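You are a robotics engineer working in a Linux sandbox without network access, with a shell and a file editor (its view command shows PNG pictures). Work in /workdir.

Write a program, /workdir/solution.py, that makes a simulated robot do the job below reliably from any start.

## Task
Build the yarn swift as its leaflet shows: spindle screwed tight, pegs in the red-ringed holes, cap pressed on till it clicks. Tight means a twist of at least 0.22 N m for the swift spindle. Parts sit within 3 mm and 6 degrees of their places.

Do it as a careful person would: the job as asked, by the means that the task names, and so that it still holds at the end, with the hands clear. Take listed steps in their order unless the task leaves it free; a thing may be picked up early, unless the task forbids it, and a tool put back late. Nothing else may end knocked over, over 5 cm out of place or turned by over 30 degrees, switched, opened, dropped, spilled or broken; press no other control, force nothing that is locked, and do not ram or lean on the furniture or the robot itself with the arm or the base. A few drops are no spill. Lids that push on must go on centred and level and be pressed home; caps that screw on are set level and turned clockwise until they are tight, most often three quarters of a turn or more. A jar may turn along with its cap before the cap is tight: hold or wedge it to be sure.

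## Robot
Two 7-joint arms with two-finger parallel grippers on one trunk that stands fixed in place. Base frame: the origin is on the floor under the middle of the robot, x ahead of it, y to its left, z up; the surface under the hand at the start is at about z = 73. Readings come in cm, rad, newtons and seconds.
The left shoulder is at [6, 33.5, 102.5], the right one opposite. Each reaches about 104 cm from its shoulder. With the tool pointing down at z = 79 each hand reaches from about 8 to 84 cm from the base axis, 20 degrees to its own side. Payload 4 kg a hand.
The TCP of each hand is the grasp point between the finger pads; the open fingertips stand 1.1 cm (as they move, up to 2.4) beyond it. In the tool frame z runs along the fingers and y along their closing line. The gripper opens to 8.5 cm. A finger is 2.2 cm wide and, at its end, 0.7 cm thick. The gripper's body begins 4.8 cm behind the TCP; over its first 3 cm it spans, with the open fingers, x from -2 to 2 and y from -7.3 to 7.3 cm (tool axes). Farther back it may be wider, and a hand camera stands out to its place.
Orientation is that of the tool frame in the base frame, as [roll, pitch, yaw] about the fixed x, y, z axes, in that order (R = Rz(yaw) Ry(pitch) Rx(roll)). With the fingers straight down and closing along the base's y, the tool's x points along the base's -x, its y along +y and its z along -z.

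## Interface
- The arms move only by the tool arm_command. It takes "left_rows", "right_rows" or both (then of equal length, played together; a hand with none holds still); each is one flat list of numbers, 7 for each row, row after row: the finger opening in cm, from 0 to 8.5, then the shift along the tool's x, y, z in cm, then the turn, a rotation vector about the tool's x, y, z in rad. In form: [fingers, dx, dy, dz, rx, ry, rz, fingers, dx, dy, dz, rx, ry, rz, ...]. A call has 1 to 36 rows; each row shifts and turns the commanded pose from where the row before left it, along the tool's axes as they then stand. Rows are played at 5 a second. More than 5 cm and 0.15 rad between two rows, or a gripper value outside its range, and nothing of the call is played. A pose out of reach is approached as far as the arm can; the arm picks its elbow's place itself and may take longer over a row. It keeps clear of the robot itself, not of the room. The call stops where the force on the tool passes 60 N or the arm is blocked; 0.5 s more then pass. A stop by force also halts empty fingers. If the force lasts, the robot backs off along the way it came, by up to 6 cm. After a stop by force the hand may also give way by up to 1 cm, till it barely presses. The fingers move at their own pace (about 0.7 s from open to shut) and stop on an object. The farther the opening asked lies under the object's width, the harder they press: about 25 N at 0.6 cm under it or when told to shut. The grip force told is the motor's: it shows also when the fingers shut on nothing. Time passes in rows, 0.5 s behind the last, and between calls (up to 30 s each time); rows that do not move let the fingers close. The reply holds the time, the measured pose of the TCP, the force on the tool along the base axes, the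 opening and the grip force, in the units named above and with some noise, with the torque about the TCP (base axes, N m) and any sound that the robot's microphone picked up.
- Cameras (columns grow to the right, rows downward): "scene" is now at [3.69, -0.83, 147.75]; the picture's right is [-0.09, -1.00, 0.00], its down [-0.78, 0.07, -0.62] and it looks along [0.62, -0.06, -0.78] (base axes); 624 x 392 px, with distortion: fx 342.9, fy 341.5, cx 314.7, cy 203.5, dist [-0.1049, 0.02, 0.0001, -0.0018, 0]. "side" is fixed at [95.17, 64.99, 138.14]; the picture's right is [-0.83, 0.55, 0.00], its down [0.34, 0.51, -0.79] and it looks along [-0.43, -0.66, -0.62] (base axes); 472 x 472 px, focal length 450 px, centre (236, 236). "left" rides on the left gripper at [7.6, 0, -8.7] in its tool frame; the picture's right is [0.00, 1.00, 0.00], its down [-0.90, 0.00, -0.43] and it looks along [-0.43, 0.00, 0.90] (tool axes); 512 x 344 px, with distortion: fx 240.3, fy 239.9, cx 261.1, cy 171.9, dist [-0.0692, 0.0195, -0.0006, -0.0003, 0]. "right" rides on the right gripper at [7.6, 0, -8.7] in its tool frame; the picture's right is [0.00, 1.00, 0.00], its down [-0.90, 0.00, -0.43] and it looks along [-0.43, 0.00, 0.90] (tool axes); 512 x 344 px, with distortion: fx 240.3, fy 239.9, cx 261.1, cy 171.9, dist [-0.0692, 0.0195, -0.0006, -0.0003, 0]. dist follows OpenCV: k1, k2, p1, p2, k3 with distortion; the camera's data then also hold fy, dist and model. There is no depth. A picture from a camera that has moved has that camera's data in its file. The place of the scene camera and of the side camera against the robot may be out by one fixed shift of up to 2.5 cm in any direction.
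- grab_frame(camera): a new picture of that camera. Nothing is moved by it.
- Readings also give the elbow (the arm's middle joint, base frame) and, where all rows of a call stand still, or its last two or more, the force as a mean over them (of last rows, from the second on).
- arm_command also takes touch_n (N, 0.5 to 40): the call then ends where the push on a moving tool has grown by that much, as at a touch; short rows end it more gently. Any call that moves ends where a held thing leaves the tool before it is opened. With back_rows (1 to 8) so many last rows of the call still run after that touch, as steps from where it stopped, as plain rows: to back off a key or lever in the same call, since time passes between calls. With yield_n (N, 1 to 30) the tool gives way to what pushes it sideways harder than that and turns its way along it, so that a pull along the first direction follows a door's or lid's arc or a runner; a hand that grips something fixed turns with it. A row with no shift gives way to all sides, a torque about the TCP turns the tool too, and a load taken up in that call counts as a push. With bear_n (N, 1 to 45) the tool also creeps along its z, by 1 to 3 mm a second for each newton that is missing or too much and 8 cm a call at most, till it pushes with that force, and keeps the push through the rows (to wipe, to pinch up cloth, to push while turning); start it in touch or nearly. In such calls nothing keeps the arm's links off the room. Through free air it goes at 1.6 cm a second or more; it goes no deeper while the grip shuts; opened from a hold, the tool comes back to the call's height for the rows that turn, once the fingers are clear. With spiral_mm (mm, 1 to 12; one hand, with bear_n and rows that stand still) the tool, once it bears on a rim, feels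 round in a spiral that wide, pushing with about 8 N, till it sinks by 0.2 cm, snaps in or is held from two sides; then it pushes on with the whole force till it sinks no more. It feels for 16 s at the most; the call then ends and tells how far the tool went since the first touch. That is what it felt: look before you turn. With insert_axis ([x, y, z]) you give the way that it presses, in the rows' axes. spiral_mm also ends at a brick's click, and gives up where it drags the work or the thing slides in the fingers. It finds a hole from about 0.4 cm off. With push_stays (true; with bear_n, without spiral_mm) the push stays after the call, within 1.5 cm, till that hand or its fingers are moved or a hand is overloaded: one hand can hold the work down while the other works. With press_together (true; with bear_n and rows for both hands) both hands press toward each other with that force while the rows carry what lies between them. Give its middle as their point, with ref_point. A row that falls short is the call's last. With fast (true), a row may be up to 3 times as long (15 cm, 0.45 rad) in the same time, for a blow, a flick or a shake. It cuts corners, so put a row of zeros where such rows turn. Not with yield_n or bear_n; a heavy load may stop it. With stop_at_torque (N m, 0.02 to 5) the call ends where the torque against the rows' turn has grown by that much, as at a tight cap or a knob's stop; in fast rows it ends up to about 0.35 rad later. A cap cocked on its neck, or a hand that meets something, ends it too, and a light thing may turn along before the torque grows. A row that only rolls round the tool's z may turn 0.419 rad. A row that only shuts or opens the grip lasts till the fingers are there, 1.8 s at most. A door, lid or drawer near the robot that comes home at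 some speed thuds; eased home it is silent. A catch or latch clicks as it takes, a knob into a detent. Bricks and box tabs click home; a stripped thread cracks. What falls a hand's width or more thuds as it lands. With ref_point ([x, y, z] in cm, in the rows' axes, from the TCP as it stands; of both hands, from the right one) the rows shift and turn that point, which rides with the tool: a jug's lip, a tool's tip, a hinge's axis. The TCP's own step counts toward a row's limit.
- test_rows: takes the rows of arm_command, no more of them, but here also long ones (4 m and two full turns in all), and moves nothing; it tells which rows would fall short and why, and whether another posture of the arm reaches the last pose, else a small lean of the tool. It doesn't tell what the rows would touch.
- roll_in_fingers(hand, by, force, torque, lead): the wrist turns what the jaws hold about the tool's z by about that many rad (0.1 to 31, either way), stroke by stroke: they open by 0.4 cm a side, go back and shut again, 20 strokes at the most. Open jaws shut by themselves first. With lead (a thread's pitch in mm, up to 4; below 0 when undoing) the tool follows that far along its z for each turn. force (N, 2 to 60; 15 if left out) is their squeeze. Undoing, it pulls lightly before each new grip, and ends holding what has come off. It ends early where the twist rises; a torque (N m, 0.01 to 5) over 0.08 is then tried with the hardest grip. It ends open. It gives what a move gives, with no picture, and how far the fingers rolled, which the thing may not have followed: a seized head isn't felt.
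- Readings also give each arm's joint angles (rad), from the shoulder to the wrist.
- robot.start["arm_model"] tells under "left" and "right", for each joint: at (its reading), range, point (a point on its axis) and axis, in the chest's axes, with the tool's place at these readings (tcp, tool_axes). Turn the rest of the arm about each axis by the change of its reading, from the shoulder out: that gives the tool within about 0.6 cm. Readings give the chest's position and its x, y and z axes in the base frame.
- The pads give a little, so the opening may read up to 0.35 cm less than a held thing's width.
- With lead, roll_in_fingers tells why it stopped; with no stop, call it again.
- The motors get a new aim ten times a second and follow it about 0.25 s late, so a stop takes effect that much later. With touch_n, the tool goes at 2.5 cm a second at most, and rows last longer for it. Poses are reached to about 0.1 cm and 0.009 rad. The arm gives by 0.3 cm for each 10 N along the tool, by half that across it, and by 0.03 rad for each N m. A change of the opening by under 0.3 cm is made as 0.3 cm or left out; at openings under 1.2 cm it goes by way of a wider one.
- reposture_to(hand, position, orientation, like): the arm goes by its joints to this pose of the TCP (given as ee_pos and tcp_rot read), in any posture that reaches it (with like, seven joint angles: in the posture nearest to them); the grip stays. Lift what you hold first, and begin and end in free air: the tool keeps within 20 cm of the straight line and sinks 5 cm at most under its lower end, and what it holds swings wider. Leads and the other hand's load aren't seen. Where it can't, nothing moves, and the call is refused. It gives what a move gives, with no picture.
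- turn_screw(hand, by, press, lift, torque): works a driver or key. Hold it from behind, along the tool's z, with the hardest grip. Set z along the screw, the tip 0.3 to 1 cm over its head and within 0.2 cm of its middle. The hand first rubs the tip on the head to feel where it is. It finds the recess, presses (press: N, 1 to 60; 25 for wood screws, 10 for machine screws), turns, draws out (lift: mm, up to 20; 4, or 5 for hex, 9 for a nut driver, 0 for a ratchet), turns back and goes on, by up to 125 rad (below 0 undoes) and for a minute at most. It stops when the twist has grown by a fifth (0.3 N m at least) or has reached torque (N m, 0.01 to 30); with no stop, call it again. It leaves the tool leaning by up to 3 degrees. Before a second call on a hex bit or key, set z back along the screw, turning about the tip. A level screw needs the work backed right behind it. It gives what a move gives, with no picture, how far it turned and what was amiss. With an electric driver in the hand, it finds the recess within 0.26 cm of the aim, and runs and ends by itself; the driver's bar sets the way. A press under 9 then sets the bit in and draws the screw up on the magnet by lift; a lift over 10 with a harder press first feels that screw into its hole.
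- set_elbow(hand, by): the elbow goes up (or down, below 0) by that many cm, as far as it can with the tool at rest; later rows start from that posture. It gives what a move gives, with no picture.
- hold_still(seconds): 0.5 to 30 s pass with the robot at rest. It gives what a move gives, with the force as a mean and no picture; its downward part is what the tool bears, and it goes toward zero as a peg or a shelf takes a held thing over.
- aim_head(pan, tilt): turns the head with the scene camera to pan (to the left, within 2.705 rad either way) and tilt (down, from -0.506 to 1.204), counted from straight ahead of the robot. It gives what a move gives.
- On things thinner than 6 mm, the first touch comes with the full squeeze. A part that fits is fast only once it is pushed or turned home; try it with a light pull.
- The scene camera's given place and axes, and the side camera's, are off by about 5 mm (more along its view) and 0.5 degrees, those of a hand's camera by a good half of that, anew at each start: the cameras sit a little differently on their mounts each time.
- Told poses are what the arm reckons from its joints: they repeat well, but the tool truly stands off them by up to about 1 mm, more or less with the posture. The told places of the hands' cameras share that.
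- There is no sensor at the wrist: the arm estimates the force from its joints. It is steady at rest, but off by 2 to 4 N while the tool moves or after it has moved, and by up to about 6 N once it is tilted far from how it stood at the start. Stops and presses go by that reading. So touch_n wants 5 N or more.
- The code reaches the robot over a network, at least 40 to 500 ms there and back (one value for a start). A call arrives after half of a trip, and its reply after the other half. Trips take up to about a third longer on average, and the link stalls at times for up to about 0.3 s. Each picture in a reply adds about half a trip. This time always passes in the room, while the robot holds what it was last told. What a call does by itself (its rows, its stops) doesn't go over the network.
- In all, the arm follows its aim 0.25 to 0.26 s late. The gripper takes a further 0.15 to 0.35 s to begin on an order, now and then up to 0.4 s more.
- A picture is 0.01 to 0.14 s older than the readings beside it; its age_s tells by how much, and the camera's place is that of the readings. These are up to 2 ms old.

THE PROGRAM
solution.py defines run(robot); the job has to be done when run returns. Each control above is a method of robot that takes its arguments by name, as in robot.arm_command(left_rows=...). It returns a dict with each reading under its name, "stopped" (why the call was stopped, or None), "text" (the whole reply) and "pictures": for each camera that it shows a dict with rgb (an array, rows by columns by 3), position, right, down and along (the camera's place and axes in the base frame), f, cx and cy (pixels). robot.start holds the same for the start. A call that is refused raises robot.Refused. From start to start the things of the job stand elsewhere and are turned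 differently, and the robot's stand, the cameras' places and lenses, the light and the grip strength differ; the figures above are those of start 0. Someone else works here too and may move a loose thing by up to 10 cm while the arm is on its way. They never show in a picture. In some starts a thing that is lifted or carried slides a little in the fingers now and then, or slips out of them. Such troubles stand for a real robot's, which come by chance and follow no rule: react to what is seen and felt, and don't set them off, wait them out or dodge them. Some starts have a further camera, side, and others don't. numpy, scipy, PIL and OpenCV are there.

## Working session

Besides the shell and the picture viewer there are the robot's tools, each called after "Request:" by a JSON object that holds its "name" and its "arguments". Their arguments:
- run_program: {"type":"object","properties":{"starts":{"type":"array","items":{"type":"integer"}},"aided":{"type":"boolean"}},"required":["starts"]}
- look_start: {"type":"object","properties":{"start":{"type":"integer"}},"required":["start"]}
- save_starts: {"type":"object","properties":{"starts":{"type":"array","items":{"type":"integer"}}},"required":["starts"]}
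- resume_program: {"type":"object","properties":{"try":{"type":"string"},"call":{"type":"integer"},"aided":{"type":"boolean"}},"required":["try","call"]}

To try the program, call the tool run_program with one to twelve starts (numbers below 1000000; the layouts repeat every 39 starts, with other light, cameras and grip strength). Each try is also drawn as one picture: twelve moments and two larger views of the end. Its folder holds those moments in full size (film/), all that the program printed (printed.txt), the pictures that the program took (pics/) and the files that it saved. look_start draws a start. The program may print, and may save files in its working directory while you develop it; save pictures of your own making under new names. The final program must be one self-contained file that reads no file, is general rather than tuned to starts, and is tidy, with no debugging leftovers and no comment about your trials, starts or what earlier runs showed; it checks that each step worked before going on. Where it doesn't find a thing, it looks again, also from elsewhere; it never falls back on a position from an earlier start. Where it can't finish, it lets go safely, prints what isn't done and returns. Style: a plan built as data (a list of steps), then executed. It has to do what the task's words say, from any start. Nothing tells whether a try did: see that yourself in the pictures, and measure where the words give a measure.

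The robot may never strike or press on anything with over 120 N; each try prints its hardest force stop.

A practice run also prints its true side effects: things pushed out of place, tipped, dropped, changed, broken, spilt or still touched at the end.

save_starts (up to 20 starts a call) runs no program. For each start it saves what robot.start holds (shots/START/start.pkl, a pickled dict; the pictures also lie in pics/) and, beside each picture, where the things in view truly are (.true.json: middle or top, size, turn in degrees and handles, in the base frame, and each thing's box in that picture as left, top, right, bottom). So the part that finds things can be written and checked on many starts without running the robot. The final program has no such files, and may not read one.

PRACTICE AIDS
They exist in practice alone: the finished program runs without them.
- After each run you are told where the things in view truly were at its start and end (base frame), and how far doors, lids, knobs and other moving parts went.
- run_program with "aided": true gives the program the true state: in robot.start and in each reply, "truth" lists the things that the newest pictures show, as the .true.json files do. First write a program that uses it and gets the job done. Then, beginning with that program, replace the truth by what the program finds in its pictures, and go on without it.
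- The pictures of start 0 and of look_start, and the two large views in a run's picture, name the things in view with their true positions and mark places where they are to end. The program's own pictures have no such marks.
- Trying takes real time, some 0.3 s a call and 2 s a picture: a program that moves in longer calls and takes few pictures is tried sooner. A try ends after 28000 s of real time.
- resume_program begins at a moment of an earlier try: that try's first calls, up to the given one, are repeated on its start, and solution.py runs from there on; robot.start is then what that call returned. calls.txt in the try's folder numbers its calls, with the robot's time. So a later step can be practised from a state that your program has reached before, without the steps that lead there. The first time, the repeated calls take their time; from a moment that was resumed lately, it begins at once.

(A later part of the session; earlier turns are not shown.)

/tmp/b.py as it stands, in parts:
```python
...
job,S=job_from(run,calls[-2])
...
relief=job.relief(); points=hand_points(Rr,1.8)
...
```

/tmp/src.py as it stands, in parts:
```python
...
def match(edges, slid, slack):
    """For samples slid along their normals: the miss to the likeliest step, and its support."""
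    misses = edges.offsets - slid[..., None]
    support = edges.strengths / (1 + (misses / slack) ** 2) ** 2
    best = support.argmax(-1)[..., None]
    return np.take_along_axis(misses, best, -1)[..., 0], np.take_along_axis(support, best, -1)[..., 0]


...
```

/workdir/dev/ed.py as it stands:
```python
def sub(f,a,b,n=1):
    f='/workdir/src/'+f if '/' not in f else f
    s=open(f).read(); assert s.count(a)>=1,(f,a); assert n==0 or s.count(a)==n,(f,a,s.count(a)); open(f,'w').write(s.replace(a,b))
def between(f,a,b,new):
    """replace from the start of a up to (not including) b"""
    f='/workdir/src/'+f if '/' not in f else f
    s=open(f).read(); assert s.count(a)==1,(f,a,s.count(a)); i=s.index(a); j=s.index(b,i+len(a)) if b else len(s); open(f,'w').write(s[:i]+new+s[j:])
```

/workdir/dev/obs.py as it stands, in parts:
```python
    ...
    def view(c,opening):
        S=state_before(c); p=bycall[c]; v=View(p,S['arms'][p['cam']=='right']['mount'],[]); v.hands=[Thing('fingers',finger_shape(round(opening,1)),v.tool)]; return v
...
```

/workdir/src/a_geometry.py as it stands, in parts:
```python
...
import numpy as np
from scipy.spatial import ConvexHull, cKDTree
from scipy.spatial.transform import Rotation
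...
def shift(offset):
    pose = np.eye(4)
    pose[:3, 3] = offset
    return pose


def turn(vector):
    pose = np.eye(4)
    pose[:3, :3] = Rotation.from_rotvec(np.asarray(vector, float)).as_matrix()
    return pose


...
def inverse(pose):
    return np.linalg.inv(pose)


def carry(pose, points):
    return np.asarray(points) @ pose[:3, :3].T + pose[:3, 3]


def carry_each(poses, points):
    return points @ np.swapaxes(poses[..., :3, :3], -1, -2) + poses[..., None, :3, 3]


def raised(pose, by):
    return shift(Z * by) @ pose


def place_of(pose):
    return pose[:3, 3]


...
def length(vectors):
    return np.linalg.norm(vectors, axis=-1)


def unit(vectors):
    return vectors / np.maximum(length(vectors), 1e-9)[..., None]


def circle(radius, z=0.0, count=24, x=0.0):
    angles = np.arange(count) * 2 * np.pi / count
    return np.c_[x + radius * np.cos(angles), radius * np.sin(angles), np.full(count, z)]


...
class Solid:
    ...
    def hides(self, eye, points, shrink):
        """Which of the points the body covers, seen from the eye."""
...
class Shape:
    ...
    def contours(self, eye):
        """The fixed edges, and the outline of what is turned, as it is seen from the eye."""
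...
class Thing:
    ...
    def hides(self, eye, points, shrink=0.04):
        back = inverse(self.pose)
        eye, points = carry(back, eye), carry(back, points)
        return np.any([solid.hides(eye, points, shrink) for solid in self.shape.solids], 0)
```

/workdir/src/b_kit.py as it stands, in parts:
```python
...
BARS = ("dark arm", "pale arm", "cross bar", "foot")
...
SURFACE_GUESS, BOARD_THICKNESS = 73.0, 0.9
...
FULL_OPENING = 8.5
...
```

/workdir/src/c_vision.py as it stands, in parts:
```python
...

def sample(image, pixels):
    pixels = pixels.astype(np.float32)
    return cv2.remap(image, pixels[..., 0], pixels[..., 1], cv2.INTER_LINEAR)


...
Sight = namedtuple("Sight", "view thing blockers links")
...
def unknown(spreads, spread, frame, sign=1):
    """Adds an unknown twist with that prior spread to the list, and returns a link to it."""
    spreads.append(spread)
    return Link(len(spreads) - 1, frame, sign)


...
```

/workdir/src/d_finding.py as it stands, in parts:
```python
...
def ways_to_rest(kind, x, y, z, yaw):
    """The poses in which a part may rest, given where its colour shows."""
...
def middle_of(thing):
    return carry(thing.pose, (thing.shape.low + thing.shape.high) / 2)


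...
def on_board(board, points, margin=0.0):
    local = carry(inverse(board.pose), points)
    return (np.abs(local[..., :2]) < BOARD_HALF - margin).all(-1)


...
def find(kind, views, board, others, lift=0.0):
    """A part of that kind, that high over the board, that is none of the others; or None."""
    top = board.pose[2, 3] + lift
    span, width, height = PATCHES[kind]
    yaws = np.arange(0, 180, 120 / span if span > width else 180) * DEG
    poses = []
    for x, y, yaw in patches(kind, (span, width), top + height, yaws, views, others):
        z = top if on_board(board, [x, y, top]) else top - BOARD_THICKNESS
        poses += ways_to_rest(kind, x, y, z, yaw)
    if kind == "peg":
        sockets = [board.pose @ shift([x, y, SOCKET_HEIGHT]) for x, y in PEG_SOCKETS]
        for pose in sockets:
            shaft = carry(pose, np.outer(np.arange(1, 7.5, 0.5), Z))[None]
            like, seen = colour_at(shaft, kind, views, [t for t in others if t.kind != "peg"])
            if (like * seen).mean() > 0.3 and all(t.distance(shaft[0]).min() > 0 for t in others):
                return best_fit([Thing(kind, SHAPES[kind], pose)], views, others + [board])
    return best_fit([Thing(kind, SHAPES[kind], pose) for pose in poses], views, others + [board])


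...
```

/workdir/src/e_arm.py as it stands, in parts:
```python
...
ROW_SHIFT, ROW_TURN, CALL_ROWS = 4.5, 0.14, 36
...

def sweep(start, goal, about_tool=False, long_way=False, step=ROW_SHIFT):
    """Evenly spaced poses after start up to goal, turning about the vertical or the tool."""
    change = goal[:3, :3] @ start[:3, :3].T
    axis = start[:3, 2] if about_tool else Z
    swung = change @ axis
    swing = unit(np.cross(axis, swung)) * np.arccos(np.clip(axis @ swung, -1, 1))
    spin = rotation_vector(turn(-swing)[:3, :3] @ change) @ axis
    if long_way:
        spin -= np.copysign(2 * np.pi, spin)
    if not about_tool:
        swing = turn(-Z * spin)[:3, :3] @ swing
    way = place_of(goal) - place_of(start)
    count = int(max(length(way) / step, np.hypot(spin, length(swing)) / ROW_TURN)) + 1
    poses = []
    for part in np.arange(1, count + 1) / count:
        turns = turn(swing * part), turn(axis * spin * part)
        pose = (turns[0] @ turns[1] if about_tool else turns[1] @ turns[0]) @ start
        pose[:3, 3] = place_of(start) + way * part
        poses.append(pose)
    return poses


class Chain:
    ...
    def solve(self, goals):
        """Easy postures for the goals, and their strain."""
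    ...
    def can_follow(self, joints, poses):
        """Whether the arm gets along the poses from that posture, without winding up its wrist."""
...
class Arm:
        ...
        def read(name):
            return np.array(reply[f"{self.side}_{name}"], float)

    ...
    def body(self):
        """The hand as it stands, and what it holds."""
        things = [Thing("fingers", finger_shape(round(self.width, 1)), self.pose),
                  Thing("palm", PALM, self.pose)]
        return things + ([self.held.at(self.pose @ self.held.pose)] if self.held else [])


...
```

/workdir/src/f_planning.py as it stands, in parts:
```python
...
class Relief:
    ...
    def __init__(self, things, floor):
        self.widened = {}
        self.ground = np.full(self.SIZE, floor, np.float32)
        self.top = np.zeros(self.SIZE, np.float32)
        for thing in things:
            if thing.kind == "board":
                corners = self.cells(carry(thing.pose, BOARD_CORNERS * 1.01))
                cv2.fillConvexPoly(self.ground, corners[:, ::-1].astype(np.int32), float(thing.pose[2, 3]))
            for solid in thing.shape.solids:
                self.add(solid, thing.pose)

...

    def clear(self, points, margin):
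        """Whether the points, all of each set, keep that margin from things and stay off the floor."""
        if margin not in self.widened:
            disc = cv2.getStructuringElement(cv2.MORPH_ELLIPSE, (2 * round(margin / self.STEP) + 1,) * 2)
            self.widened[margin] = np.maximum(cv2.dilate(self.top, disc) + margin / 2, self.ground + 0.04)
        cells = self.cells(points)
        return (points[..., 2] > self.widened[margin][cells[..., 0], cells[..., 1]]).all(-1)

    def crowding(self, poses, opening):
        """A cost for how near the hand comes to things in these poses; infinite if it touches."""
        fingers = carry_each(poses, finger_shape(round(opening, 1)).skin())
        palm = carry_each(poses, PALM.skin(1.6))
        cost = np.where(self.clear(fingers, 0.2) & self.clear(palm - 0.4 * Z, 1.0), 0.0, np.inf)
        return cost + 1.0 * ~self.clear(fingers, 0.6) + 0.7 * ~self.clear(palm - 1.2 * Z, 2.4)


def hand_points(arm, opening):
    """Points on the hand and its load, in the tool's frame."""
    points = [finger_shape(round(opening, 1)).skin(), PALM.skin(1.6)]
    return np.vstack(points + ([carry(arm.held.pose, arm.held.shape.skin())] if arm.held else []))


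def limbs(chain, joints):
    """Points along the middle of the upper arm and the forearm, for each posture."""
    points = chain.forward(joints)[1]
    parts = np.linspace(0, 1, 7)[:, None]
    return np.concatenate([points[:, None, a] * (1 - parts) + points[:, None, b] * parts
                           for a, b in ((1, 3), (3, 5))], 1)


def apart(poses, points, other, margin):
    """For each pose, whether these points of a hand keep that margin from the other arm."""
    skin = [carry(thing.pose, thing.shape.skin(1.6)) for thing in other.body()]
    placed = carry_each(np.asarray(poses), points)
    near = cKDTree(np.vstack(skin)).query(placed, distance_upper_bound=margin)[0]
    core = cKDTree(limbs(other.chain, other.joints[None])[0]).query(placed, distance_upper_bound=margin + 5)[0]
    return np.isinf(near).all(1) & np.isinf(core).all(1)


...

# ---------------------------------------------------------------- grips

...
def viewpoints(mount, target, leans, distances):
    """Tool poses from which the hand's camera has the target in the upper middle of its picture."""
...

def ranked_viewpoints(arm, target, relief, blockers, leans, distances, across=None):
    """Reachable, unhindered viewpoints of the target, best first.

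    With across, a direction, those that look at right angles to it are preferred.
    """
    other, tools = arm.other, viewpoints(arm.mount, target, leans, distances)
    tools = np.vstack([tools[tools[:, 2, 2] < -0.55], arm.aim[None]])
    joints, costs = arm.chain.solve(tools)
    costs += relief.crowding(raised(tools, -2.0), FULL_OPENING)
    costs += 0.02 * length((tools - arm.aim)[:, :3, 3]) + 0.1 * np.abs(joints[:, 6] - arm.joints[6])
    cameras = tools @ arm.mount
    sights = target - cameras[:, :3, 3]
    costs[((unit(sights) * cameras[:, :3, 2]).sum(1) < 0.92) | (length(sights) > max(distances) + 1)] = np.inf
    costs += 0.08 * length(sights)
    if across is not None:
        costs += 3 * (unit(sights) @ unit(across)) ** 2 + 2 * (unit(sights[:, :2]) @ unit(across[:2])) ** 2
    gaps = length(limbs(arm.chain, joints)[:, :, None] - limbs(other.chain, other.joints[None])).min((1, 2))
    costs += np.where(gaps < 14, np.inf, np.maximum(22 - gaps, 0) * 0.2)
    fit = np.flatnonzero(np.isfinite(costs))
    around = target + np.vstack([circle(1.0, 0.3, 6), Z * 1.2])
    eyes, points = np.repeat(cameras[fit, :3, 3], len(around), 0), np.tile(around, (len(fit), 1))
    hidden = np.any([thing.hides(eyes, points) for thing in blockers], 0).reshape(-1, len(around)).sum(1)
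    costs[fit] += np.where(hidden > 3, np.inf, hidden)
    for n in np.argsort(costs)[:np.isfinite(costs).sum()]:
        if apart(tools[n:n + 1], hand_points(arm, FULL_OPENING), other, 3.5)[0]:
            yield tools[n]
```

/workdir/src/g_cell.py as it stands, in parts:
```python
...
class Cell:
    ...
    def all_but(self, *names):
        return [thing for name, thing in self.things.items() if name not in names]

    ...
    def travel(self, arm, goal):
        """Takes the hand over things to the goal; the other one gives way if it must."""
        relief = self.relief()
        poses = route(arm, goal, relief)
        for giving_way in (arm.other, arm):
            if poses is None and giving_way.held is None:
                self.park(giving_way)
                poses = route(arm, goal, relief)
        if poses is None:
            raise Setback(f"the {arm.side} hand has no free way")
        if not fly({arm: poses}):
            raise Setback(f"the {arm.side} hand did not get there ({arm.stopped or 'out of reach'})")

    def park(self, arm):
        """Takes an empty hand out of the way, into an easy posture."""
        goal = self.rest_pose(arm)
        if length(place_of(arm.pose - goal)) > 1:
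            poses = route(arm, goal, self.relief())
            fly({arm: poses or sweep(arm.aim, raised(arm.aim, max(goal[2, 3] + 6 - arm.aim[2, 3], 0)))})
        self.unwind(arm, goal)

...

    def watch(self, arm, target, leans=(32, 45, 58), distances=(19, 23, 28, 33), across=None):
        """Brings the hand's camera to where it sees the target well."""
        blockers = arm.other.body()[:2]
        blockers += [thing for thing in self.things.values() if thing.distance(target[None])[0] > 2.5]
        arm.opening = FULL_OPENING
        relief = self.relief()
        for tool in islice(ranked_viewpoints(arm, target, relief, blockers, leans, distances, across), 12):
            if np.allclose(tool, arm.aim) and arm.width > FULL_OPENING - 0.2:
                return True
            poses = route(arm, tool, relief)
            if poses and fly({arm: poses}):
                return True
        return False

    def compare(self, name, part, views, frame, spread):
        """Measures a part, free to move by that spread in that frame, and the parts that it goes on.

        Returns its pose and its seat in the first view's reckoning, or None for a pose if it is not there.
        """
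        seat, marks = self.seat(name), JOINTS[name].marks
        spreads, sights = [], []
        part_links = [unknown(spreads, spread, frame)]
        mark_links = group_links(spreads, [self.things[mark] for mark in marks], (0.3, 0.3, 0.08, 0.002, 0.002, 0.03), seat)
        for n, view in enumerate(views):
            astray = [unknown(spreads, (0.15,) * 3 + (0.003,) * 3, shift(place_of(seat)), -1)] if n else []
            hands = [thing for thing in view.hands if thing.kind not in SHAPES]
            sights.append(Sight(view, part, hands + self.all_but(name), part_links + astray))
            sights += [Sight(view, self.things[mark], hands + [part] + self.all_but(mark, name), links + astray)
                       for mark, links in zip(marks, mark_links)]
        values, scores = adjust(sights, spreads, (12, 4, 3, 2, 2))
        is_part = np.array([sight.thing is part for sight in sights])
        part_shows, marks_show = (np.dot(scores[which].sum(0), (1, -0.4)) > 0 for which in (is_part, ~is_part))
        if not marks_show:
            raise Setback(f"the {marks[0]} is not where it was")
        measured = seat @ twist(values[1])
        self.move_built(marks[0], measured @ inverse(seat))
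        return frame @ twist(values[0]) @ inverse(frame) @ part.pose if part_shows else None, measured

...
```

```bash
cd /workdir && cat dev/ed.py dev/lg.sh dev/lib.py dev/build.py dev/z_dev.py dev/x1.py dev/x2.py 2>/dev/null; cat /tmp/b.py; ls runs | tail -20; nproc
```

```text
def sub(f,a,b,n=1):
    f='/workdir/src/'+f if '/' not in f else f
    s=open(f).read(); assert s.count(a)>=1,(f,a); assert n==0 or s.count(a)==n,(f,a,s.count(a)); open(f,'w').write(s.replace(a,b))
def between(f,a,b,new):
    """replace from the start of a up to (not including) b"""
    f='/workdir/src/'+f if '/' not in f else f
    s=open(f).read(); assert s.count(a)==1,(f,a,s.count(a)); i=s.index(a); j=s.index(b,i+len(a)) if b else len(s); open(f,'w').write(s[:i]+new+s[j:])
#!/bin/bash
# usage: lg.sh run from-pattern [lines]
grep -v "joints allow a turn about the tool's z of: \[[-0-9., ]*\]$" /workdir/runs/$1/log.txt | sed -n "/$2/,\$p" | sed 's/; the commanded pose.*//; s/| stopped in row.*//; s/ q\[.*\] / /; s/the force on the tool changed by as much as was asked/TOUCH/; s/ (left hand)//; s/ (right hand)//; s/arm_com //' | grep -v "joints allow a turn about the tool's z of: \[[-0-9., ]*\] *$" | grep -v "^travel\|^line_up\| look " | cut -c1-230 | head -${3:-60}
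import pickle, glob, json, sys, os, time
sys.path.insert(0,'/workdir/dev')
from mont import mont
_src=''.join(open(f).read() for f in sorted(glob.glob('/workdir/src/*.py')))
exec(compile(_src,'src','exec'),globals())
open('/tmp/src.py','w').write(_src)
np.set_printoptions(suppress=True,linewidth=200,precision=3)
NAMES={'swift foot':'foot','short cross bar':'cross bar','white nylon washer':'washer','dark swift arm':'dark arm','pale swift arm':'pale arm','skein peg':'peg','swift spindle':'spindle','red spindle cap':'cap','green work board':'board','yarn swift leaflet':'leaflet'}
def truth(n):
    T={}
    for f in sorted(glob.glob(f'/workdir/shots/{n%39}/pics/*.true.json')):
        for t in json.load(open(f))['things']:
            if t['name'] in NAMES: T[(t['name'],tuple(t['centre']))]=t
    out=[]
    for t in T.values():
        k=NAMES[t['name']]; x,y,z=t['centre']; yaw=t['yaw']*DEG; z0=t['foot_top_z'][0]
        if k in('board','leaflet'): yaw+=np.pi/2; z0=73.9
        if k=='peg': z0+=TENON
        P=flat(x,y,z0,yaw)
        if k=='spindle': P=flat(x,y,z)
        out.append(Thing(k,SHAPES[k],P))
    if not any(t.kind=='board' for t in out):
        p=np.array([t.pose[:2,3] for t in out if t.kind=='peg']); w=[t.pose[:2,3] for t in out if t.kind=='washer'][0]
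        a=w-p.mean(0); b=WASHER_POST-PEG_SOCKETS.mean(0); yaw=np.arctan2(a[1],a[0])-np.arctan2(b[1],b[0])
        P=flat(*p.mean(0),73.9,yaw)@shift([*-PEG_SOCKETS.mean(0),0]); out.append(Thing('board',SHAPES['board'],P))
    return out
def draw(view,things,blockers=(),scale=3,crop=True,pad=25):
    im=cv2.resize(np.clip(view.image[:,:,::-1],0,255).astype(np.uint8),None,fx=scale,fy=scale,interpolation=cv2.INTER_CUBIC)
    allp=[]
    for t in things:
        bl=[b for b in blockers if b is not t and b.pose is not t.pose]+(view.hands if t.kind!='pads' else [])
        _,px,nr,w=visible_edges(view,t,bl)
        allp.append(px)
        for p,ww in zip(px,w): cv2.circle(im,tuple(int(v) for v in np.round(((p+0.5)*scale-0.5)*16)),16,(255,255,0) if ww>0.35 else (255,0,255),-1,cv2.LINE_AA,4)
    allp=np.vstack(allp)
    if crop and len(allp):
        lo=np.maximum((allp.min(0)-pad)*scale,0).astype(int); hi=((allp.max(0)+pad)*scale).astype(int)
        im=im[lo[1]:hi[1],lo[0]:hi[0]]
    return im
def shots(run):
    return pickle.load(open(f'/workdir/runs/{run}/shots.pkl','rb'))
def pics(run):
    return pickle.load(open(f'/workdir/runs/{run}/pics.pkl','rb'))
def st(run,call):
    return pickle.load(open(f'/workdir/runs/{run}/state_{call}.pkl','rb'))
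def pic(run,call,S=None,opening=8.5):
    p=[p for p in pics(run) if p['call']==call][0]
    if S is None: S=pickle.load(open(sorted(glob.glob(f'/workdir/runs/{run}/state_*.pkl'))[0],'rb'))
    v=View(p,S['arms'][p['cam']=='right']['mount'],[]); v.hands=[Thing('fingers',finger_shape(round(opening,1)),v.tool)]; return v
def section(view,pose,xs,zs,k=60,gain=1.0):
    """picture resampled on the plane through the pose's z axis that faces the camera"""
    e=carry(inverse(pose),place_of(view.camera)); a=np.arctan2(e[1],e[0])+np.pi/2
    x,z=np.meshgrid(np.arange(xs[0],xs[1],1/k),np.arange(zs[1],zs[0],-1/k))
    px,_=view.project(carry(pose,np.dstack([x*np.cos(a),x*np.sin(a),z])))
    im=cv2.remap(view.image,px[...,0].astype('f'),px[...,1].astype('f'),cv2.INTER_CUBIC)
    im=(255*(np.clip(im*gain,0,255)/255)**0.7).astype(np.uint8)[:,:,::-1].copy()
    for X_ in np.arange(np.ceil(xs[0]*2)/2,xs[1],.5):
        for Z_ in np.arange(np.ceil(zs[0]*2)/2,zs[1],.5):
            cv2.circle(im,(int((X_-xs[0])*k),int((zs[1]-Z_)*k)),2 if X_%1==0 and Z_%1==0 else 1,(255,255,0),-1)
    for Z_ in np.arange(np.ceil(zs[0]),zs[1]): cv2.putText(im,f'{Z_:.0f}',(0,int((zs[1]-Z_)*k)),0,0.4,(0,255,255))
    return im
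class R: pass
def job_from(run,call):
    S=st(run,call); r=R(); r.start=pickle.load(open('/workdir/shots/1/start.pkl','rb')); r.start['arm_model']=S['model']; r.start.setdefault('stopped',None); r.start.setdefault('text','')
    cell=Job(r); cell.things={n:Thing(k,SHAPES[k],p) for n,(k,p) in S['things'].items()}; cell.built=S['built']; cell.floor=S['floor']
    for a,d in zip(cell.arms,S['arms']):
        a.mount,a.aim,a.opening=d['mount'],d['aim'],d['opening']; a.pose=a.aim; a.joints=a.chain.solve([a.aim])[0][0]
    return cell,S
import sys, glob, base64, zlib
src=''.join(open(f).read() for f in sorted(glob.glob('/workdir/src/*.py')))
args=sys.argv[1:]
if args:
    resume=base64.b64encode(zlib.compress(open(args[1],'rb').read())).decode() if len(args)>1 else None
    src+=open('/workdir/dev/z_dev.py').read()+f'\nRESUME={resume!r}\n'+open(args[0]).read()
open('/workdir/solution.py','w').write(src)
print(len(src.splitlines()),'lines')


# ================================================================ development hooks
import pickle, time as _time, base64, zlib
np.set_printoptions(suppress=True, linewidth=200, precision=3)
LOG = open('log.txt', 'w')
COUNT = [0, 0]
def note(*a):
    print(*a, file=LOG, flush=True)
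def six(P):
    return np.r_[P[:3, 3], rotation_vector(P)]
class Spy:
    def __init__(s, robot):
        s._r = robot; s.start = robot.start; s.Refused = robot.Refused; s.truth = {}; s.t = 0; s.pics = []
    def __getattr__(s, name):
        f = getattr(s._r, name)
        def call(**k):
            r = f(**k); COUNT[0] += 1
            if name == 'grab_frame':
                p = r['pictures'][k['camera']]; s.pics.append(dict(p, call=COUNT[0], cam=k['camera']))
                note(f'  #{COUNT[0]} look {k["camera"]} pic{len(s.pics)-1}')
                return r
            s.t = r.get('time', s.t); s.last = r
            sides = [h for h in ('left', 'right') if h + '_rows' in k or k.get('hand') == h] or ['left', 'right']
            o = {a: b for a, b in k.items() if not a.endswith('_rows') and a not in ('like', 'orientation', 'hand')}
            n = max([len(b) // 7 for a, b in k.items() if a.endswith('_rows')] + [0])
            for h in sides:
                if h + '_ee_pos' not in r: note(r['text']); break
                note(f'  #{COUNT[0]} t{s.t:.1f} {name[:7]} {h[0]} n{n} {o or ""} p{r[h+"_ee_pos"]} w{r[h+"_width"]} F{r[h+"_wrist_force"]} M{r[h+"_moment"]}',
                     f'q{np.round(r[h+"_joint angles"],1).tolist()}' if n > 8 or name == 'reposture_to' else '', r['stopped'] or '')
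            extra = [l for l in r['text'].split('\n') if not l.startswith(('left_', 'right_', 'time', 'chest', 'head'))]
            if extra and (o or 'heard' in r['text']): note('     >', ' | '.join(extra)[:400])
            return r
        return call
def overlay(view, things, blockers, scale=3, pad=20):
    im = cv2.resize(np.clip(view.image[:, :, ::-1], 0, 255).astype(np.uint8), None, fx=scale, fy=scale, interpolation=cv2.INTER_CUBIC)
    allp = [np.zeros((0, 2))]
    for t, bl in zip(things, blockers):
        _, px, nr, w = visible_edges(view, t, bl); allp.append(px)
        for p, ww in zip(px, w):
            cv2.circle(im, tuple(int(v) for v in np.round(((p + 0.5) * scale - 0.5) * 16)), 14, (255, 255, 0) if ww > 0.35 else (255, 0, 255), -1, cv2.LINE_AA, 4)
    allp = np.vstack(allp)
    if len(allp):
        lo = np.maximum((allp.min(0) - pad) * scale, 0).astype(int); hi = ((allp.max(0) + pad) * scale).astype(int)
        im = im[lo[1]:hi[1], lo[0]:hi[0]]
    return im
_adjust = adjust
DRAW = [None]
def adjust(sights, spreads, reaches):
    values, scores = _adjust(sights, spreads, reaches)
    if DRAW[0]:
        COUNT[1] += 1
        note(f'     fit{COUNT[1]} {DRAW[0]}', *values.round(3), ' '.join(f'{s.thing.kind[:4]}:{a:.0f}/{b:.0f}' for s, (a, b) in zip(sights, scores)))
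        for k, v in enumerate(dict.fromkeys(s.view for s in sights)):
            ss = [s for s in sights if s.view is v]
            cv2.imwrite(f'fit{COUNT[1]:03d}_{k}.jpg', overlay(v, [moved(s, values) for s in ss], [s.blockers for s in ss]))
    return values, scores
def trace(cls, name, draw=False):
    if not hasattr(cls, name): return
    f = getattr(cls, name)
    def g(self, *a, **k):
        d = ' '.join(x if isinstance(x, str) else x.side if isinstance(x, Arm) else getattr(x, 'part', '') if isinstance(x, tuple) and hasattr(x, 'part') else f'[{x.arm.side} cost {x.cost:.1f} open {x.opening:.1f}]' if isinstance(x, Transfer) else '' for x in a)
        note(f'{name} {d}'); old = DRAW[0]; DRAW[0] = name if draw else None
        try: return f(self, *a, **k)
        except Setback as e:
            note(f'  SETBACK in {name}: {e}'); raise
        finally: DRAW[0] = old
    setattr(cls, name, g)
for _n in ('survey', 'pick', 'let_go', 'park', 'watch', 'travel', 'line_up', 'search', 'set_down', 'set_aside', 'recover', 'fit', 'tighten', 'set_out', 'find_again', 'find_loose', 'bring_over', 'press', 'inspect', 'put_down', 'give_up'):
    trace(Job, _n)
for _n in ('locate', 'compare'):
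    trace(Job, _n, True)
def state(cell, number):
    return dict(things={n: (t.kind, t.pose) for n, t in cell.things.items()}, built=list(cell.built), floor=cell.floor, number=number,
                arms=[dict(mount=a.mount, aim=a.aim, opening=a.opening, held=a.held and (a.held.kind, a.held.pose), held_name=a.held_name, destination=a.destination) for a in cell.arms],
                model=cell.arms[0].robot.start['arm_model'], call=COUNT[0])
SEEN = {}
def save(cell, tag, number):
    note(f'=== {tag} at call {COUNT[0]}')
    for n, t in cell.things.items():
        if n != 'leaflet' and (n not in SEEN or not np.allclose(SEEN[n], t.pose)):
            note(f'      {n:10s}', t.pose[:3, 3].round(2), t.pose[:3, 2].round(2) if t.pose[2, 2] < .999 else '', round(yaw_of(t.pose) / DEG, 1)); SEEN[n] = t.pose
    pickle.dump(state(cell, number), open(f'state_{COUNT[0]}.pkl', 'wb'))
def begin(robot):
    spy = Spy(robot)
    S = pickle.loads(zlib.decompress(base64.b64decode(RESUME))) if RESUME else None
    if S:
        spy.start = dict(robot.start, arm_model=S['model']); COUNT[0] = S['call']
        spy.start.setdefault('chest position', [0, 0, 102.47]); spy.start.setdefault('chest axes', np.eye(3))
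    cell = Job(spy)
    if S:
        cell.things = {n: Thing(k, SHAPES[k], p) for n, (k, p) in S['things'].items()}; cell.built = S['built']; cell.floor = S['floor']
        for a, d in zip(cell.arms, S['arms']):
            a.mount, a.aim, a.opening, a.held_name, a.destination = d['mount'], d['aim'], d['opening'], d['held_name'], d['destination']
            a.held = d['held'] and Thing(d['held'][0], SHAPES[d['held'][0]], d['held'][1])
    return spy, cell, S['number'] if S else 0
def finish(spy):
    pickle.dump(spy.pics, open('pics.pkl', 'wb'))
STOP = None
def run(robot):
    spy, job, first = begin(robot)
    for action in {s.action for s in PLAN}:
        def wrapped(part, action=action, f=getattr(job, action)):
            f(part); save(job, f'{action} {part}', PLAN.index(Step(action, part)) + 1)
        setattr(job, action, wrapped)
    try:
        left = carry_out(job, PLAN[:STOP], robot.Refused, PLAN[:first])
        if left:
            print('Not done', left[0]); save(job, 'gave up', PLAN.index(left[0]))
            for arm in job.arms:
                with suppress(Setback, robot.Refused): job.give_up(arm)
    finally:
        finish(spy); print('sim time', spy.t, 'calls', COUNT[0])
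ATTEMPTS = 4
def run(robot):
    spy, job, first = begin(robot)
    a = job.arms[0]; a.aim = a.pose; a.opening = 2.6
    def show(tag):
        off = inverse(a.aim) @ a.pose
        print(tag, (place_of(a.pose) - place_of(a.aim)).round(2), (a.aim[:3,:3] @ rotation_vector(off) * 1000).round(0))
    a.go(raised(a.aim, 4.0)); show('up')
    for k in range(2): a.go(a.aim); show('still')
    for k in range(6): a.go(raised(a.aim, -0.3), step=0.15); show('down .3')
    for k in range(3):
        a.go(raised(a.aim, 0.6)); show('up .6')
        a.go(raised(a.aim, -0.6), step=0.15); show('down .6')
    a.go(raised(a.aim, 2.0)); show('up')
    for d in ((0.1,0),(0,0.1),(-0.1,0),(0,-0.1),(0.05,0.05),(-0.05,-0.05)):
        a.go(shift([*d,-0.3]) @ a.aim, step=0.15); show(f'down+{d}')
    a.go(raised(a.aim, 2.0)); show('up')
    for k in range(4): a.go(raised(a.aim, -0.5), step=0.15, touch_n=6); show('touch .5')
exec(open('/workdir/dev/lib.py').read())
import re
run='013_start5'; calls=sorted(int(f.split('_')[-1][:-4]) for f in glob.glob(f'/workdir/runs/{run}/state_*.pkl')); print(calls)
job,S=job_from(run,calls[-2])
L,Rr=job.arms
way=job.ways('peg 4',job.things['peg 4'].pose,[job.seat('peg 4')],1.4)[0]; print(way.cost,way.arm.side)
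spin,grip=way.hold; tool=raised(job.things['peg 4'].pose@spin@grip,3)
Rr.pose=Rr.aim=tool; Rr.joints=Rr.chain.solve([tool])[0][0]; Rr.width=1.76; Rr.opening=1
Rr.held=job.things.pop('peg 4').at(inverse(grip))
L.pose=L.aim=job.rest_pose(L); L.joints=L.chain.solve([L.aim])[0][0]
goal=raised(way.goal@grip,2.8); print(goal)
relief=job.relief(); points=hand_points(Rr,1.8)
start=tool; ends=(start[2,3],goal[2,3])
for over in (0,2,4,6,9,12,16,20):
    height=min(ends)+over; up,down=raised(start,max(height-ends[0],0)),raised(goal,max(height-ends[1],0))
    checked=np.array([up]+sweep(up,down,False,False,1.5))
    poses=sweep(start,up,step=2.5)+sweep(up,down)+sweep(down,goal,step=2.5)
    print(over,height,relief.clear(carry_each(checked,points)-0.6*Z,1.6).astype(int),Rr.chain.can_follow(Rr.joints,poses),Rr.chain.solve([down]))
005_start38
005_start4
006_start0
007_start0
008_start0
008_start1
009_start0
009_start1
009_start4
010_start1
011_start1
012_start1
013_start0
013_start2
013_start3
013_start4
013_start5
013_start6
013_start7
013_start8
2
```

```bash
cd /workdir && ls runs/013_start2/state_* && python3 dev/build.py dev/x2.py runs/013_start2/state_14.pkl && sed -n 36,46p runs/013_start2/calls.txt | cut -c1-150
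```

```text
runs/013_start2/state_109.pkl
runs/013_start2/state_127.pkl
runs/013_start2/state_14.pkl
runs/013_start2/state_157.pkl
runs/013_start2/state_195.pkl
runs/013_start2/state_216.pkl
runs/013_start2/state_240.pkl
runs/013_start2/state_25.pkl
runs/013_start2/state_259.pkl
runs/013_start2/state_281.pkl
runs/013_start2/state_300.pkl
runs/013_start2/state_318.pkl
runs/013_start2/state_327.pkl
runs/013_start2/state_330.pkl
runs/013_start2/state_333.pkl
runs/013_start2/state_73.pkl
1980 lines
36 85.4 s grab_frame
37 86.9 s arm_command
38 87.0 s grab_frame
39 87.1 s grab_frame
40 88.4 s arm_command
41 89.4 s arm_command
42 90.4 s arm_command
43 92.3 s arm_command
44 94.1 s arm_command
45 96.0 s arm_command
46 101.6 s arm_command
```

Request:
{"name": "resume_program", "arguments": {"try": "013_start2", "call": 42}}

```text
start 2: the program ran to its end; ended at 126 s after 27 calls; force stops 0; side effects: swift cross is still touched; picture: runs/014_start2/film.png
truly, at the start (base frame, cm): swift foot middle [66.9, 4.5, 74.9], turned 76.0 degrees; short cross bar middle [67.2, 28.6, 74.9], turned 128.0 degrees; white nylon washer middle [57.4, 43.3, 74.9], turned -91.0 degrees; dark swift arm middle [47.3, 30.4, 74.7], turned -91.0 degrees; pale swift arm middle [46.8, -13.6, 74.7], turned -91.0 degrees; skein peg middle [61.8, -16.7, 78.9], turned -91.0 degrees; skein peg middle [61.7, -25.7, 78.9], turned -91.0 degrees; skein peg middle [69.8, -16.8, 78.9], turned -91.0 degrees; skein peg middle [69.7, -25.8, 78.9], turned -91.0 degrees; swift spindle middle [69.5, 50.6, 76.0], turned 15.0 degrees; red spindle cap middle [71.1, -30.5, 75.2], turned -63.0 degrees; green work board middle [71.0, 8.2, 74.4], turned -91.0 degrees; red jumper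 middle [57.5, -52.4, 75.3], its own corners (two of the hem, then the upper outer ends) [[54.4, -46.2, 73.3], [66.4, -61.1, 73.3], [57.9, -59.6, 76.5], [54.7, -50.5, 73.1]], the middle of its top edge [63.8, -52.4, 73.4], 18% lying open; yarn swift leaflet middle [90.1, 8.0, 87.2], turned -91.0 degrees
truly, at the end (base frame, cm): swift foot middle [61.6, 4.3, 74.9], turned 90.0 degrees; short cross bar middle [61.6, 4.3, 78.7], turned 179.0 degrees; white nylon washer middle [57.4, 43.3, 74.9], turned -91.0 degrees; dark swift arm middle [47.3, 30.4, 74.7], turned -91.0 degrees; pale swift arm middle [46.8, -13.6, 74.7], turned -91.0 degrees; skein peg middle [61.8, -16.7, 78.9], turned -91.0 degrees; skein peg middle [61.7, -25.7, 78.9], turned -91.0 degrees; skein peg middle [69.8, -16.8, 78.9], turned -91.0 degrees; skein peg middle [69.7, -25.8, 78.9], turned -91.0 degrees; swift spindle middle [69.8, 50.3, 76.0], turned -53.0 degrees; red spindle cap middle [71.1, -30.5, 75.2], turned -63.0 degrees; green work board middle [71.0, 8.2, 74.4], turned -91.0 degrees; yarn swift leaflet middle [90.1, 8.0, 87.2], turned -91.0 degrees
up [ 0.01 -0.06  0.04] [ 3. -6.  0.]
still [-0.04 -0.07 -0.04] [ 3. -4.  0.]
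still [-0.03 -0.07 -0.03] [ 3. -4.  0.]
down .3 [-0.02 -0.05 -0.02] [ 3. -4.  0.]
down .3 [-0.03 -0.07 -0.05] [ 3. -4.  0.]
down .3 [-0.01 -0.06 -0.01] [ 3. -4.  0.]
down .3 [-0.01 -0.06 -0.07] [ 3. -4.  2.]
down .3 [-0.01 -0.09 -0.01] [ 3. -4.  0.]
down .3 [-0.05 -0.05 -0.04] [ 3. -4.  0.]
up .6 [-0.07 -0.06 -0.01] [ 3. -4.  0.]
down .6 [-0.04 -0.06 -0.06] [ 3. -4.  0.]
up .6 [-0.03 -0.07 -0.01] [ 3. -4.  0.]
down .6 [-0.06 -0.08 -0.02] [ 3. -4.  0.]
up .6 [-0.05 -0.04 -0.07] [ 3. -4.  0.]
down .6 [-0.04 -0.06 -0.04] [ 3. -4.  0.]
up [-0.04 -0.05 -0.06] [ 3. -4.  0.]
down+(0.1, 0) [-0.1  -0.08 -0.06] [ 3. -4.  0.]
down+(0, 0.1) [ 0.   -0.04 -0.01] [ 3. -4.  2.]
down+(-0.1, 0) [-0.04 -0.1  -0.02] [ 3. -4.  0.]
down+(0, -0.1) [-0.02 -0.06 -0.03] [ 3. -4.  0.]
down+(0.05, 0.05) [-0.08 -0.01  0.01] [ 3. -4.  0.]
down+(-0.05, -0.05) [ 0.01 -0.07  0.01] [ 3. -4.  0.]
up [-0.07 -0.02 -0.02] [ 3. -4.  0.]
touch .5 [-0.03 -0.07 -0.04] [ 3. -4.  0.]
touch .5 [-0.05 -0.08 -0.  ] [ 3. -4.  0.]
touch .5 [-0.02 -0.09 -0.  ] [ 3. -4.  0.]
touch .5 [-0.01 -0.03  0.02] [ 3. -4.  0.]
```

```bash
cd /workdir && cp -r src /tmp/src_bak_2355 && cat > /tmp/e1.py <<'EOF'
exec(open('/workdir/dev/ed.py').read())
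# ---- sweep with a finer option
sub('e_arm.py', 'def sweep(start, goal, about_tool=False, long_way=False, step=ROW_SHIFT):', 'def sweep(start, goal, about_tool=False, long_way=False, step=ROW_SHIFT, per_row=1):')
sub('e_arm.py', 'count = int(max(length(way) / step, np.hypot(spin, length(swing)) / ROW_TURN)) + 1', 'count = per_row * int(max(length(way) / step, np.hypot(spin, length(swing)) / ROW_TURN) + 1)')
# ---- relief
between('f_planning.py', '    def clear(self, points, margin):', '    def crowding(', '''    def overlap(self, points, margin):
        """By how much each set of points must rise to keep that margin from things and stay off the floor."""
        if margin not in self.widened:
            disc = cv2.getStructuringElement(cv2.MORPH_ELLIPSE, (2 * round(margin / self.STEP) + 1,) * 2)
            self.widened[margin] = np.maximum(cv2.dilate(self.top, disc) + margin / 2, self.ground + 0.04)
        cells = self.cells(points)
        return (self.widened[margin][cells[..., 0], cells[..., 1]] - points[..., 2]).max(-1)

    def clear(self, points, margin):
        return self.overlap(points, margin) < 0

''')
between('f_planning.py', 'def apart(poses', '# ---------------------------------------------------------------- grips', '''def gaps_to(other, poses, points):
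    """For each pose, how far these points of a hand keep from the other arm, up to 5 cm."""
    skin = [carry(thing.pose, thing.shape.skin(1.6)) for thing in other.body()]
    placed = carry_each(np.asarray(poses), points)
    near = cKDTree(np.vstack(skin)).query(placed, distance_upper_bound=5)[0]
    core = cKDTree(limbs(other.chain, other.joints[None])[0]).query(placed, distance_upper_bound=10)[0]
    return np.minimum(near, core - 5).min(1, initial=5)


def arch(heights):
    """The lowest profile without a dip that is nowhere under the heights."""
    profile, at = heights.copy(), 0
    while at < len(heights) - 1:
        span = ((heights[at + 1:] - heights[at]) / np.arange(1, len(heights) - at)).argmax() + 1
        profile[at:at + span + 1] = np.linspace(heights[at], heights[at + span], span + 1)
        at += span
    return profile


# How far a way may bulge to the side and upwards, and how high over the table it keeps.
DIRECT = ((0, 0), (0, 8))
DETOURS = DIRECT + ((12, 0), (-12, 0), (12, 10), (-12, 10), (24, 4), (-24, 4), (0, 18))
HEADROOM = 4.2


def route(arm, goal, relief, bulges=DIRECT):
    """Poses that take the hand up, over things and down to the goal; None if there are none."""
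    start, points = arm.aim, hand_points(arm, max(arm.opening, arm.width))
    sideways = unit(np.cross(Z, place_of(goal - start)) + 1e-3 * Y)
    least_gap = min(2.5, gaps_to(arm.other, [start], points[::3])[0] - 0.3)
    for about_tool, long_way in ((False, False), (True, False), (True, True), (False, True)):
        straight = np.array([start] + sweep(start, goal, about_tool, long_way, per_row=3))
        bulge = np.minimum(1.5 * np.sin(np.linspace(0, np.pi, len(straight))), 1)
        for aside, over in bulges:
            way = straight.copy()
            way[:, :3, 3] += aside * bulge[:, None] * sideways
            placed = carry_each(way, points)
            lifts = np.max([relief.overlap(placed, 1.6) + 0.6, over * bulge,
                            relief.floor + HEADROOM - placed[..., 2].min(1)], 0)
            tops = [raised(*row) for row in zip(way[::3], arch(maximum_filter1d(lifts, 5)[::3]))]
            poses = sweep(start, tops[0], step=2.5) + tops[:1]
            poses += [pose for a, b in zip(tops, tops[1:]) for pose in sweep(a, b, step=ROW_SHIFT + 0.3)]
            poses += tops[-1:] + sweep(tops[-1], goal, step=2.5)
            if gaps_to(arm.other, poses, points[::3]).min() > least_gap and arm.chain.can_follow(arm.joints, poses):
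                return poses + [goal]
    return None


''')
sub('f_planning.py', "        self.widened = {}\n", "        self.floor, self.widened = floor, {}\n")
sub('a_geometry.py', 'from scipy.spatial import ConvexHull', 'from scipy.ndimage import maximum_filter1d\nfrom scipy.spatial import ConvexHull')
between('f_planning.py', 'def ranked_viewpoints(', None, '''def telling(eye, part, blockers, direction):
    """How much a part's edges near its nose, seen from the eye, tell of its place along a direction."""
    rows = part.shape.contours(carry(inverse(part.pose), eye))
    points, tangents = carry(part.pose, rows[:, :3]), rows[:, 3:6] @ part.pose[:3, :3].T
    weights = rows[:, 6] / (1 + (length(rows[:, :3] - Z * part.shape.low[2]) / 3) ** 2)
    weights *= ~np.any([part.hides(eye, points, 0.06)] + [t.hides(eye, points, -0.3) for t in blockers], 0)
    return weights @ (unit(np.cross(tangents, points - eye)) @ direction * 20 / length(points - eye)) ** 2


def ranked_viewpoints(arm, target, relief, blockers, leans, distances):
    """Reachable, unhindered viewpoints of the target, best first.

    If the other hand holds a part, those are preferred that show what its own camera cannot tell.
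    """
    other, tools = arm.other, viewpoints(arm.mount, target, leans, distances)
    tools = np.vstack([tools[tools[:, 2, 2] < -0.55], arm.aim[None]])
    joints, costs = arm.chain.solve(tools)
    costs += relief.crowding(raised(tools, -2.0), FULL_OPENING)
    costs += 0.02 * length((tools - arm.aim)[:, :3, 3]) + 0.1 * np.abs(joints[:, 6] - arm.joints[6])
    cameras = tools @ arm.mount
    sights = target - cameras[:, :3, 3]
    costs[((unit(sights) * cameras[:, :3, 2]).sum(1) < 0.92) | (length(sights) > max(distances) + 1)] = np.inf
    costs += 0.08 * length(sights)
    gaps = length(limbs(arm.chain, joints)[:, :, None] - limbs(other.chain, other.joints[None])).min((1, 2))
    costs += np.where(gaps < 14, np.inf, np.maximum(22 - gaps, 0) * 0.2)
    fit = np.flatnonzero(np.isfinite(costs))
    around = target + np.vstack([circle(1.0, 0.3, 6), Z * 1.2])
    eyes, points = np.repeat(cameras[fit, :3, 3], len(around), 0), np.tile(around, (len(fit), 1))
    hidden = np.any([thing.hides(eyes, points) for thing in blockers], 0).reshape(-1, len(around)).sum(1)
    costs[fit] += np.where(hidden > 3, np.inf, hidden)
    if other.held:
        *hand, part = other.body()
        depth = unit(target - place_of(other.pose @ other.mount))
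        eyes, which = np.unique(cameras[fit, :3, 3].round(1), axis=0, return_inverse=True)
        told = np.array([telling(eye, part, hand, depth) for eye in eyes])
        costs[fit] += 4 * np.sqrt(told.max(initial=0.1) / (told[which.ravel()] + 0.1))
    for n in np.argsort(costs)[:np.isfinite(costs).sum()]:
        if gaps_to(other, tools[n:n + 1], hand_points(arm, FULL_OPENING))[0] > 3.5:
            yield tools[n]
''')
sub('g_cell.py', ", distances=(19, 23, 28, 33), across=None):", ", distances=(19, 23, 28, 33)):")
sub('g_cell.py', "leans, distances, across), 12)", "leans, distances), 12)")
sub('g_cell.py', '''                self.park(giving_way)
                poses = route(arm, goal, relief)
        if poses is None:
''', '''                self.park(giving_way)
            poses = poses or route(arm, goal, relief, DETOURS)
        if poses is None:
''')
sub('g_cell.py', "            poses = route(arm, goal, self.relief())\n", "            poses = route(arm, goal, self.relief(), DETOURS)\n")
# ---- near the edge, both heights
sub('d_finding.py', '''        z = top if on_board(board, [x, y, top]) else top - BOARD_THICKNESS
        poses += ways_to_rest(kind, x, y, z, yaw)
''', '''        for on in {bool(on_board(board, [x, y, top], margin)) for margin in (-2.5, 2.5)}:
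            poses += ways_to_rest(kind, x, y, top if on else top - BOARD_THICKNESS, yaw)
''')
# ---- compare: the size of a turned part tells little of its distance
sub('g_cell.py', '''            sights.append(Sight(view, part, hands + self.all_but(name), part_links + astray))
''', '''            nearer = [] if name in BARS else [unknown(spreads, (0, 0, 0.3, 0, 0, 0), facing(view, middle_of(part)))]
            sights.append(Sight(view, part, hands + self.all_but(name), part_links + nearer + astray))
''')
sub('c_vision.py', '''def sample(image, pixels):''', '''def facing(view, point):
    """A frame at the point whose z runs along the line of sight."""
    along = unit(point - place_of(view.camera))
    return shift(point) @ turn(unit(np.cross(Z, along)) * np.arccos(along[2]))


def sample(image, pixels):''')
EOF
python3 /tmp/e1.py && sed -i 's/^print(over.*//' /tmp/b.py && python3 - <<'EOF'
src=open('/tmp/b.py').read().split("relief=job.relief()")[0]
exec(src)
t=time.time(); P=route(Rr,goal,job.relief(),DETOURS); print(time.time()-t, P and np.array([place_of(p) for p in P]).round(1).T)
EOF
```

```text
[13, 24, 54, 73, 91, 125, 149, 170, 193, 216, 237, 255]
1.3221425999160326 right
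[[ 0.807  0.487  0.334 72.774]
 [ 0.45  -0.873  0.187 14.404]
 [ 0.383 -0.    -0.924 91.68 ]
 [ 0.     0.     0.     1.   ]]
0.07352352142333984 [[ 71.   71.   71.1  71.1  71.2  71.3  71.4  71.5  71.6  71.6  71.7  71.8  72.   72.1  72.3  72.4  72.6  72.8  72.8  72.8  72.8]
 [-31.4 -31.4 -29.3 -27.3 -25.2 -23.1 -21.  -18.9 -16.8 -14.8 -12.7 -10.6  -6.4  -2.3   1.9   6.1  10.2  14.4  14.4  14.4  14.4]
 [ 86.2  86.2  87.5  88.9  90.2  91.5  92.9  94.2  95.5  96.9  98.2  99.5 100.1 100.2  98.2  96.1  94.1  92.   92.   91.7  91.7]]
```

```bash
cd /workdir && python3 - <<'EOF'
import re,glob
for f in sorted(glob.glob('runs/013_start*/log.txt'))+sorted(glob.glob('runs/01[0-2]_start*/log.txt')):
    name=None
    for l in open(f):
        if l.startswith('compare '): name=l[8:].strip()
        m=re.match(r'\s+fit(\d+) compare \[([^\]]*)\]',l)
        if m:
            v=[float(x) for x in m.group(2).split()]
            if max(abs(v[0]),abs(v[2]))>0.3 or abs(v[4])>0.07: print(f.split('/')[1],m.group(1),name,v,l.split(']')[-1].strip())
EOF
```

```text
013_start3 4 cross bar [-0.025, -0.011, 0.32, -0.009, 0.001, 0.003] cros:86/96 foot:87/94 cros:123/146 foot:91/126
013_start7 44 peg 4 [0.045, -0.019, 0.301, -0.005, 0.007, 0.0] peg:60/88 pale:240/272 peg:0/0 pale:194/220
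013_start8 13 spindle [0.084, 0.066, -0.392, 0.001, -0.002, 0.0] spin:51/68 foot:67/72 cros:46/48 spin:45/88 foot:103/114 cros:49/54
```

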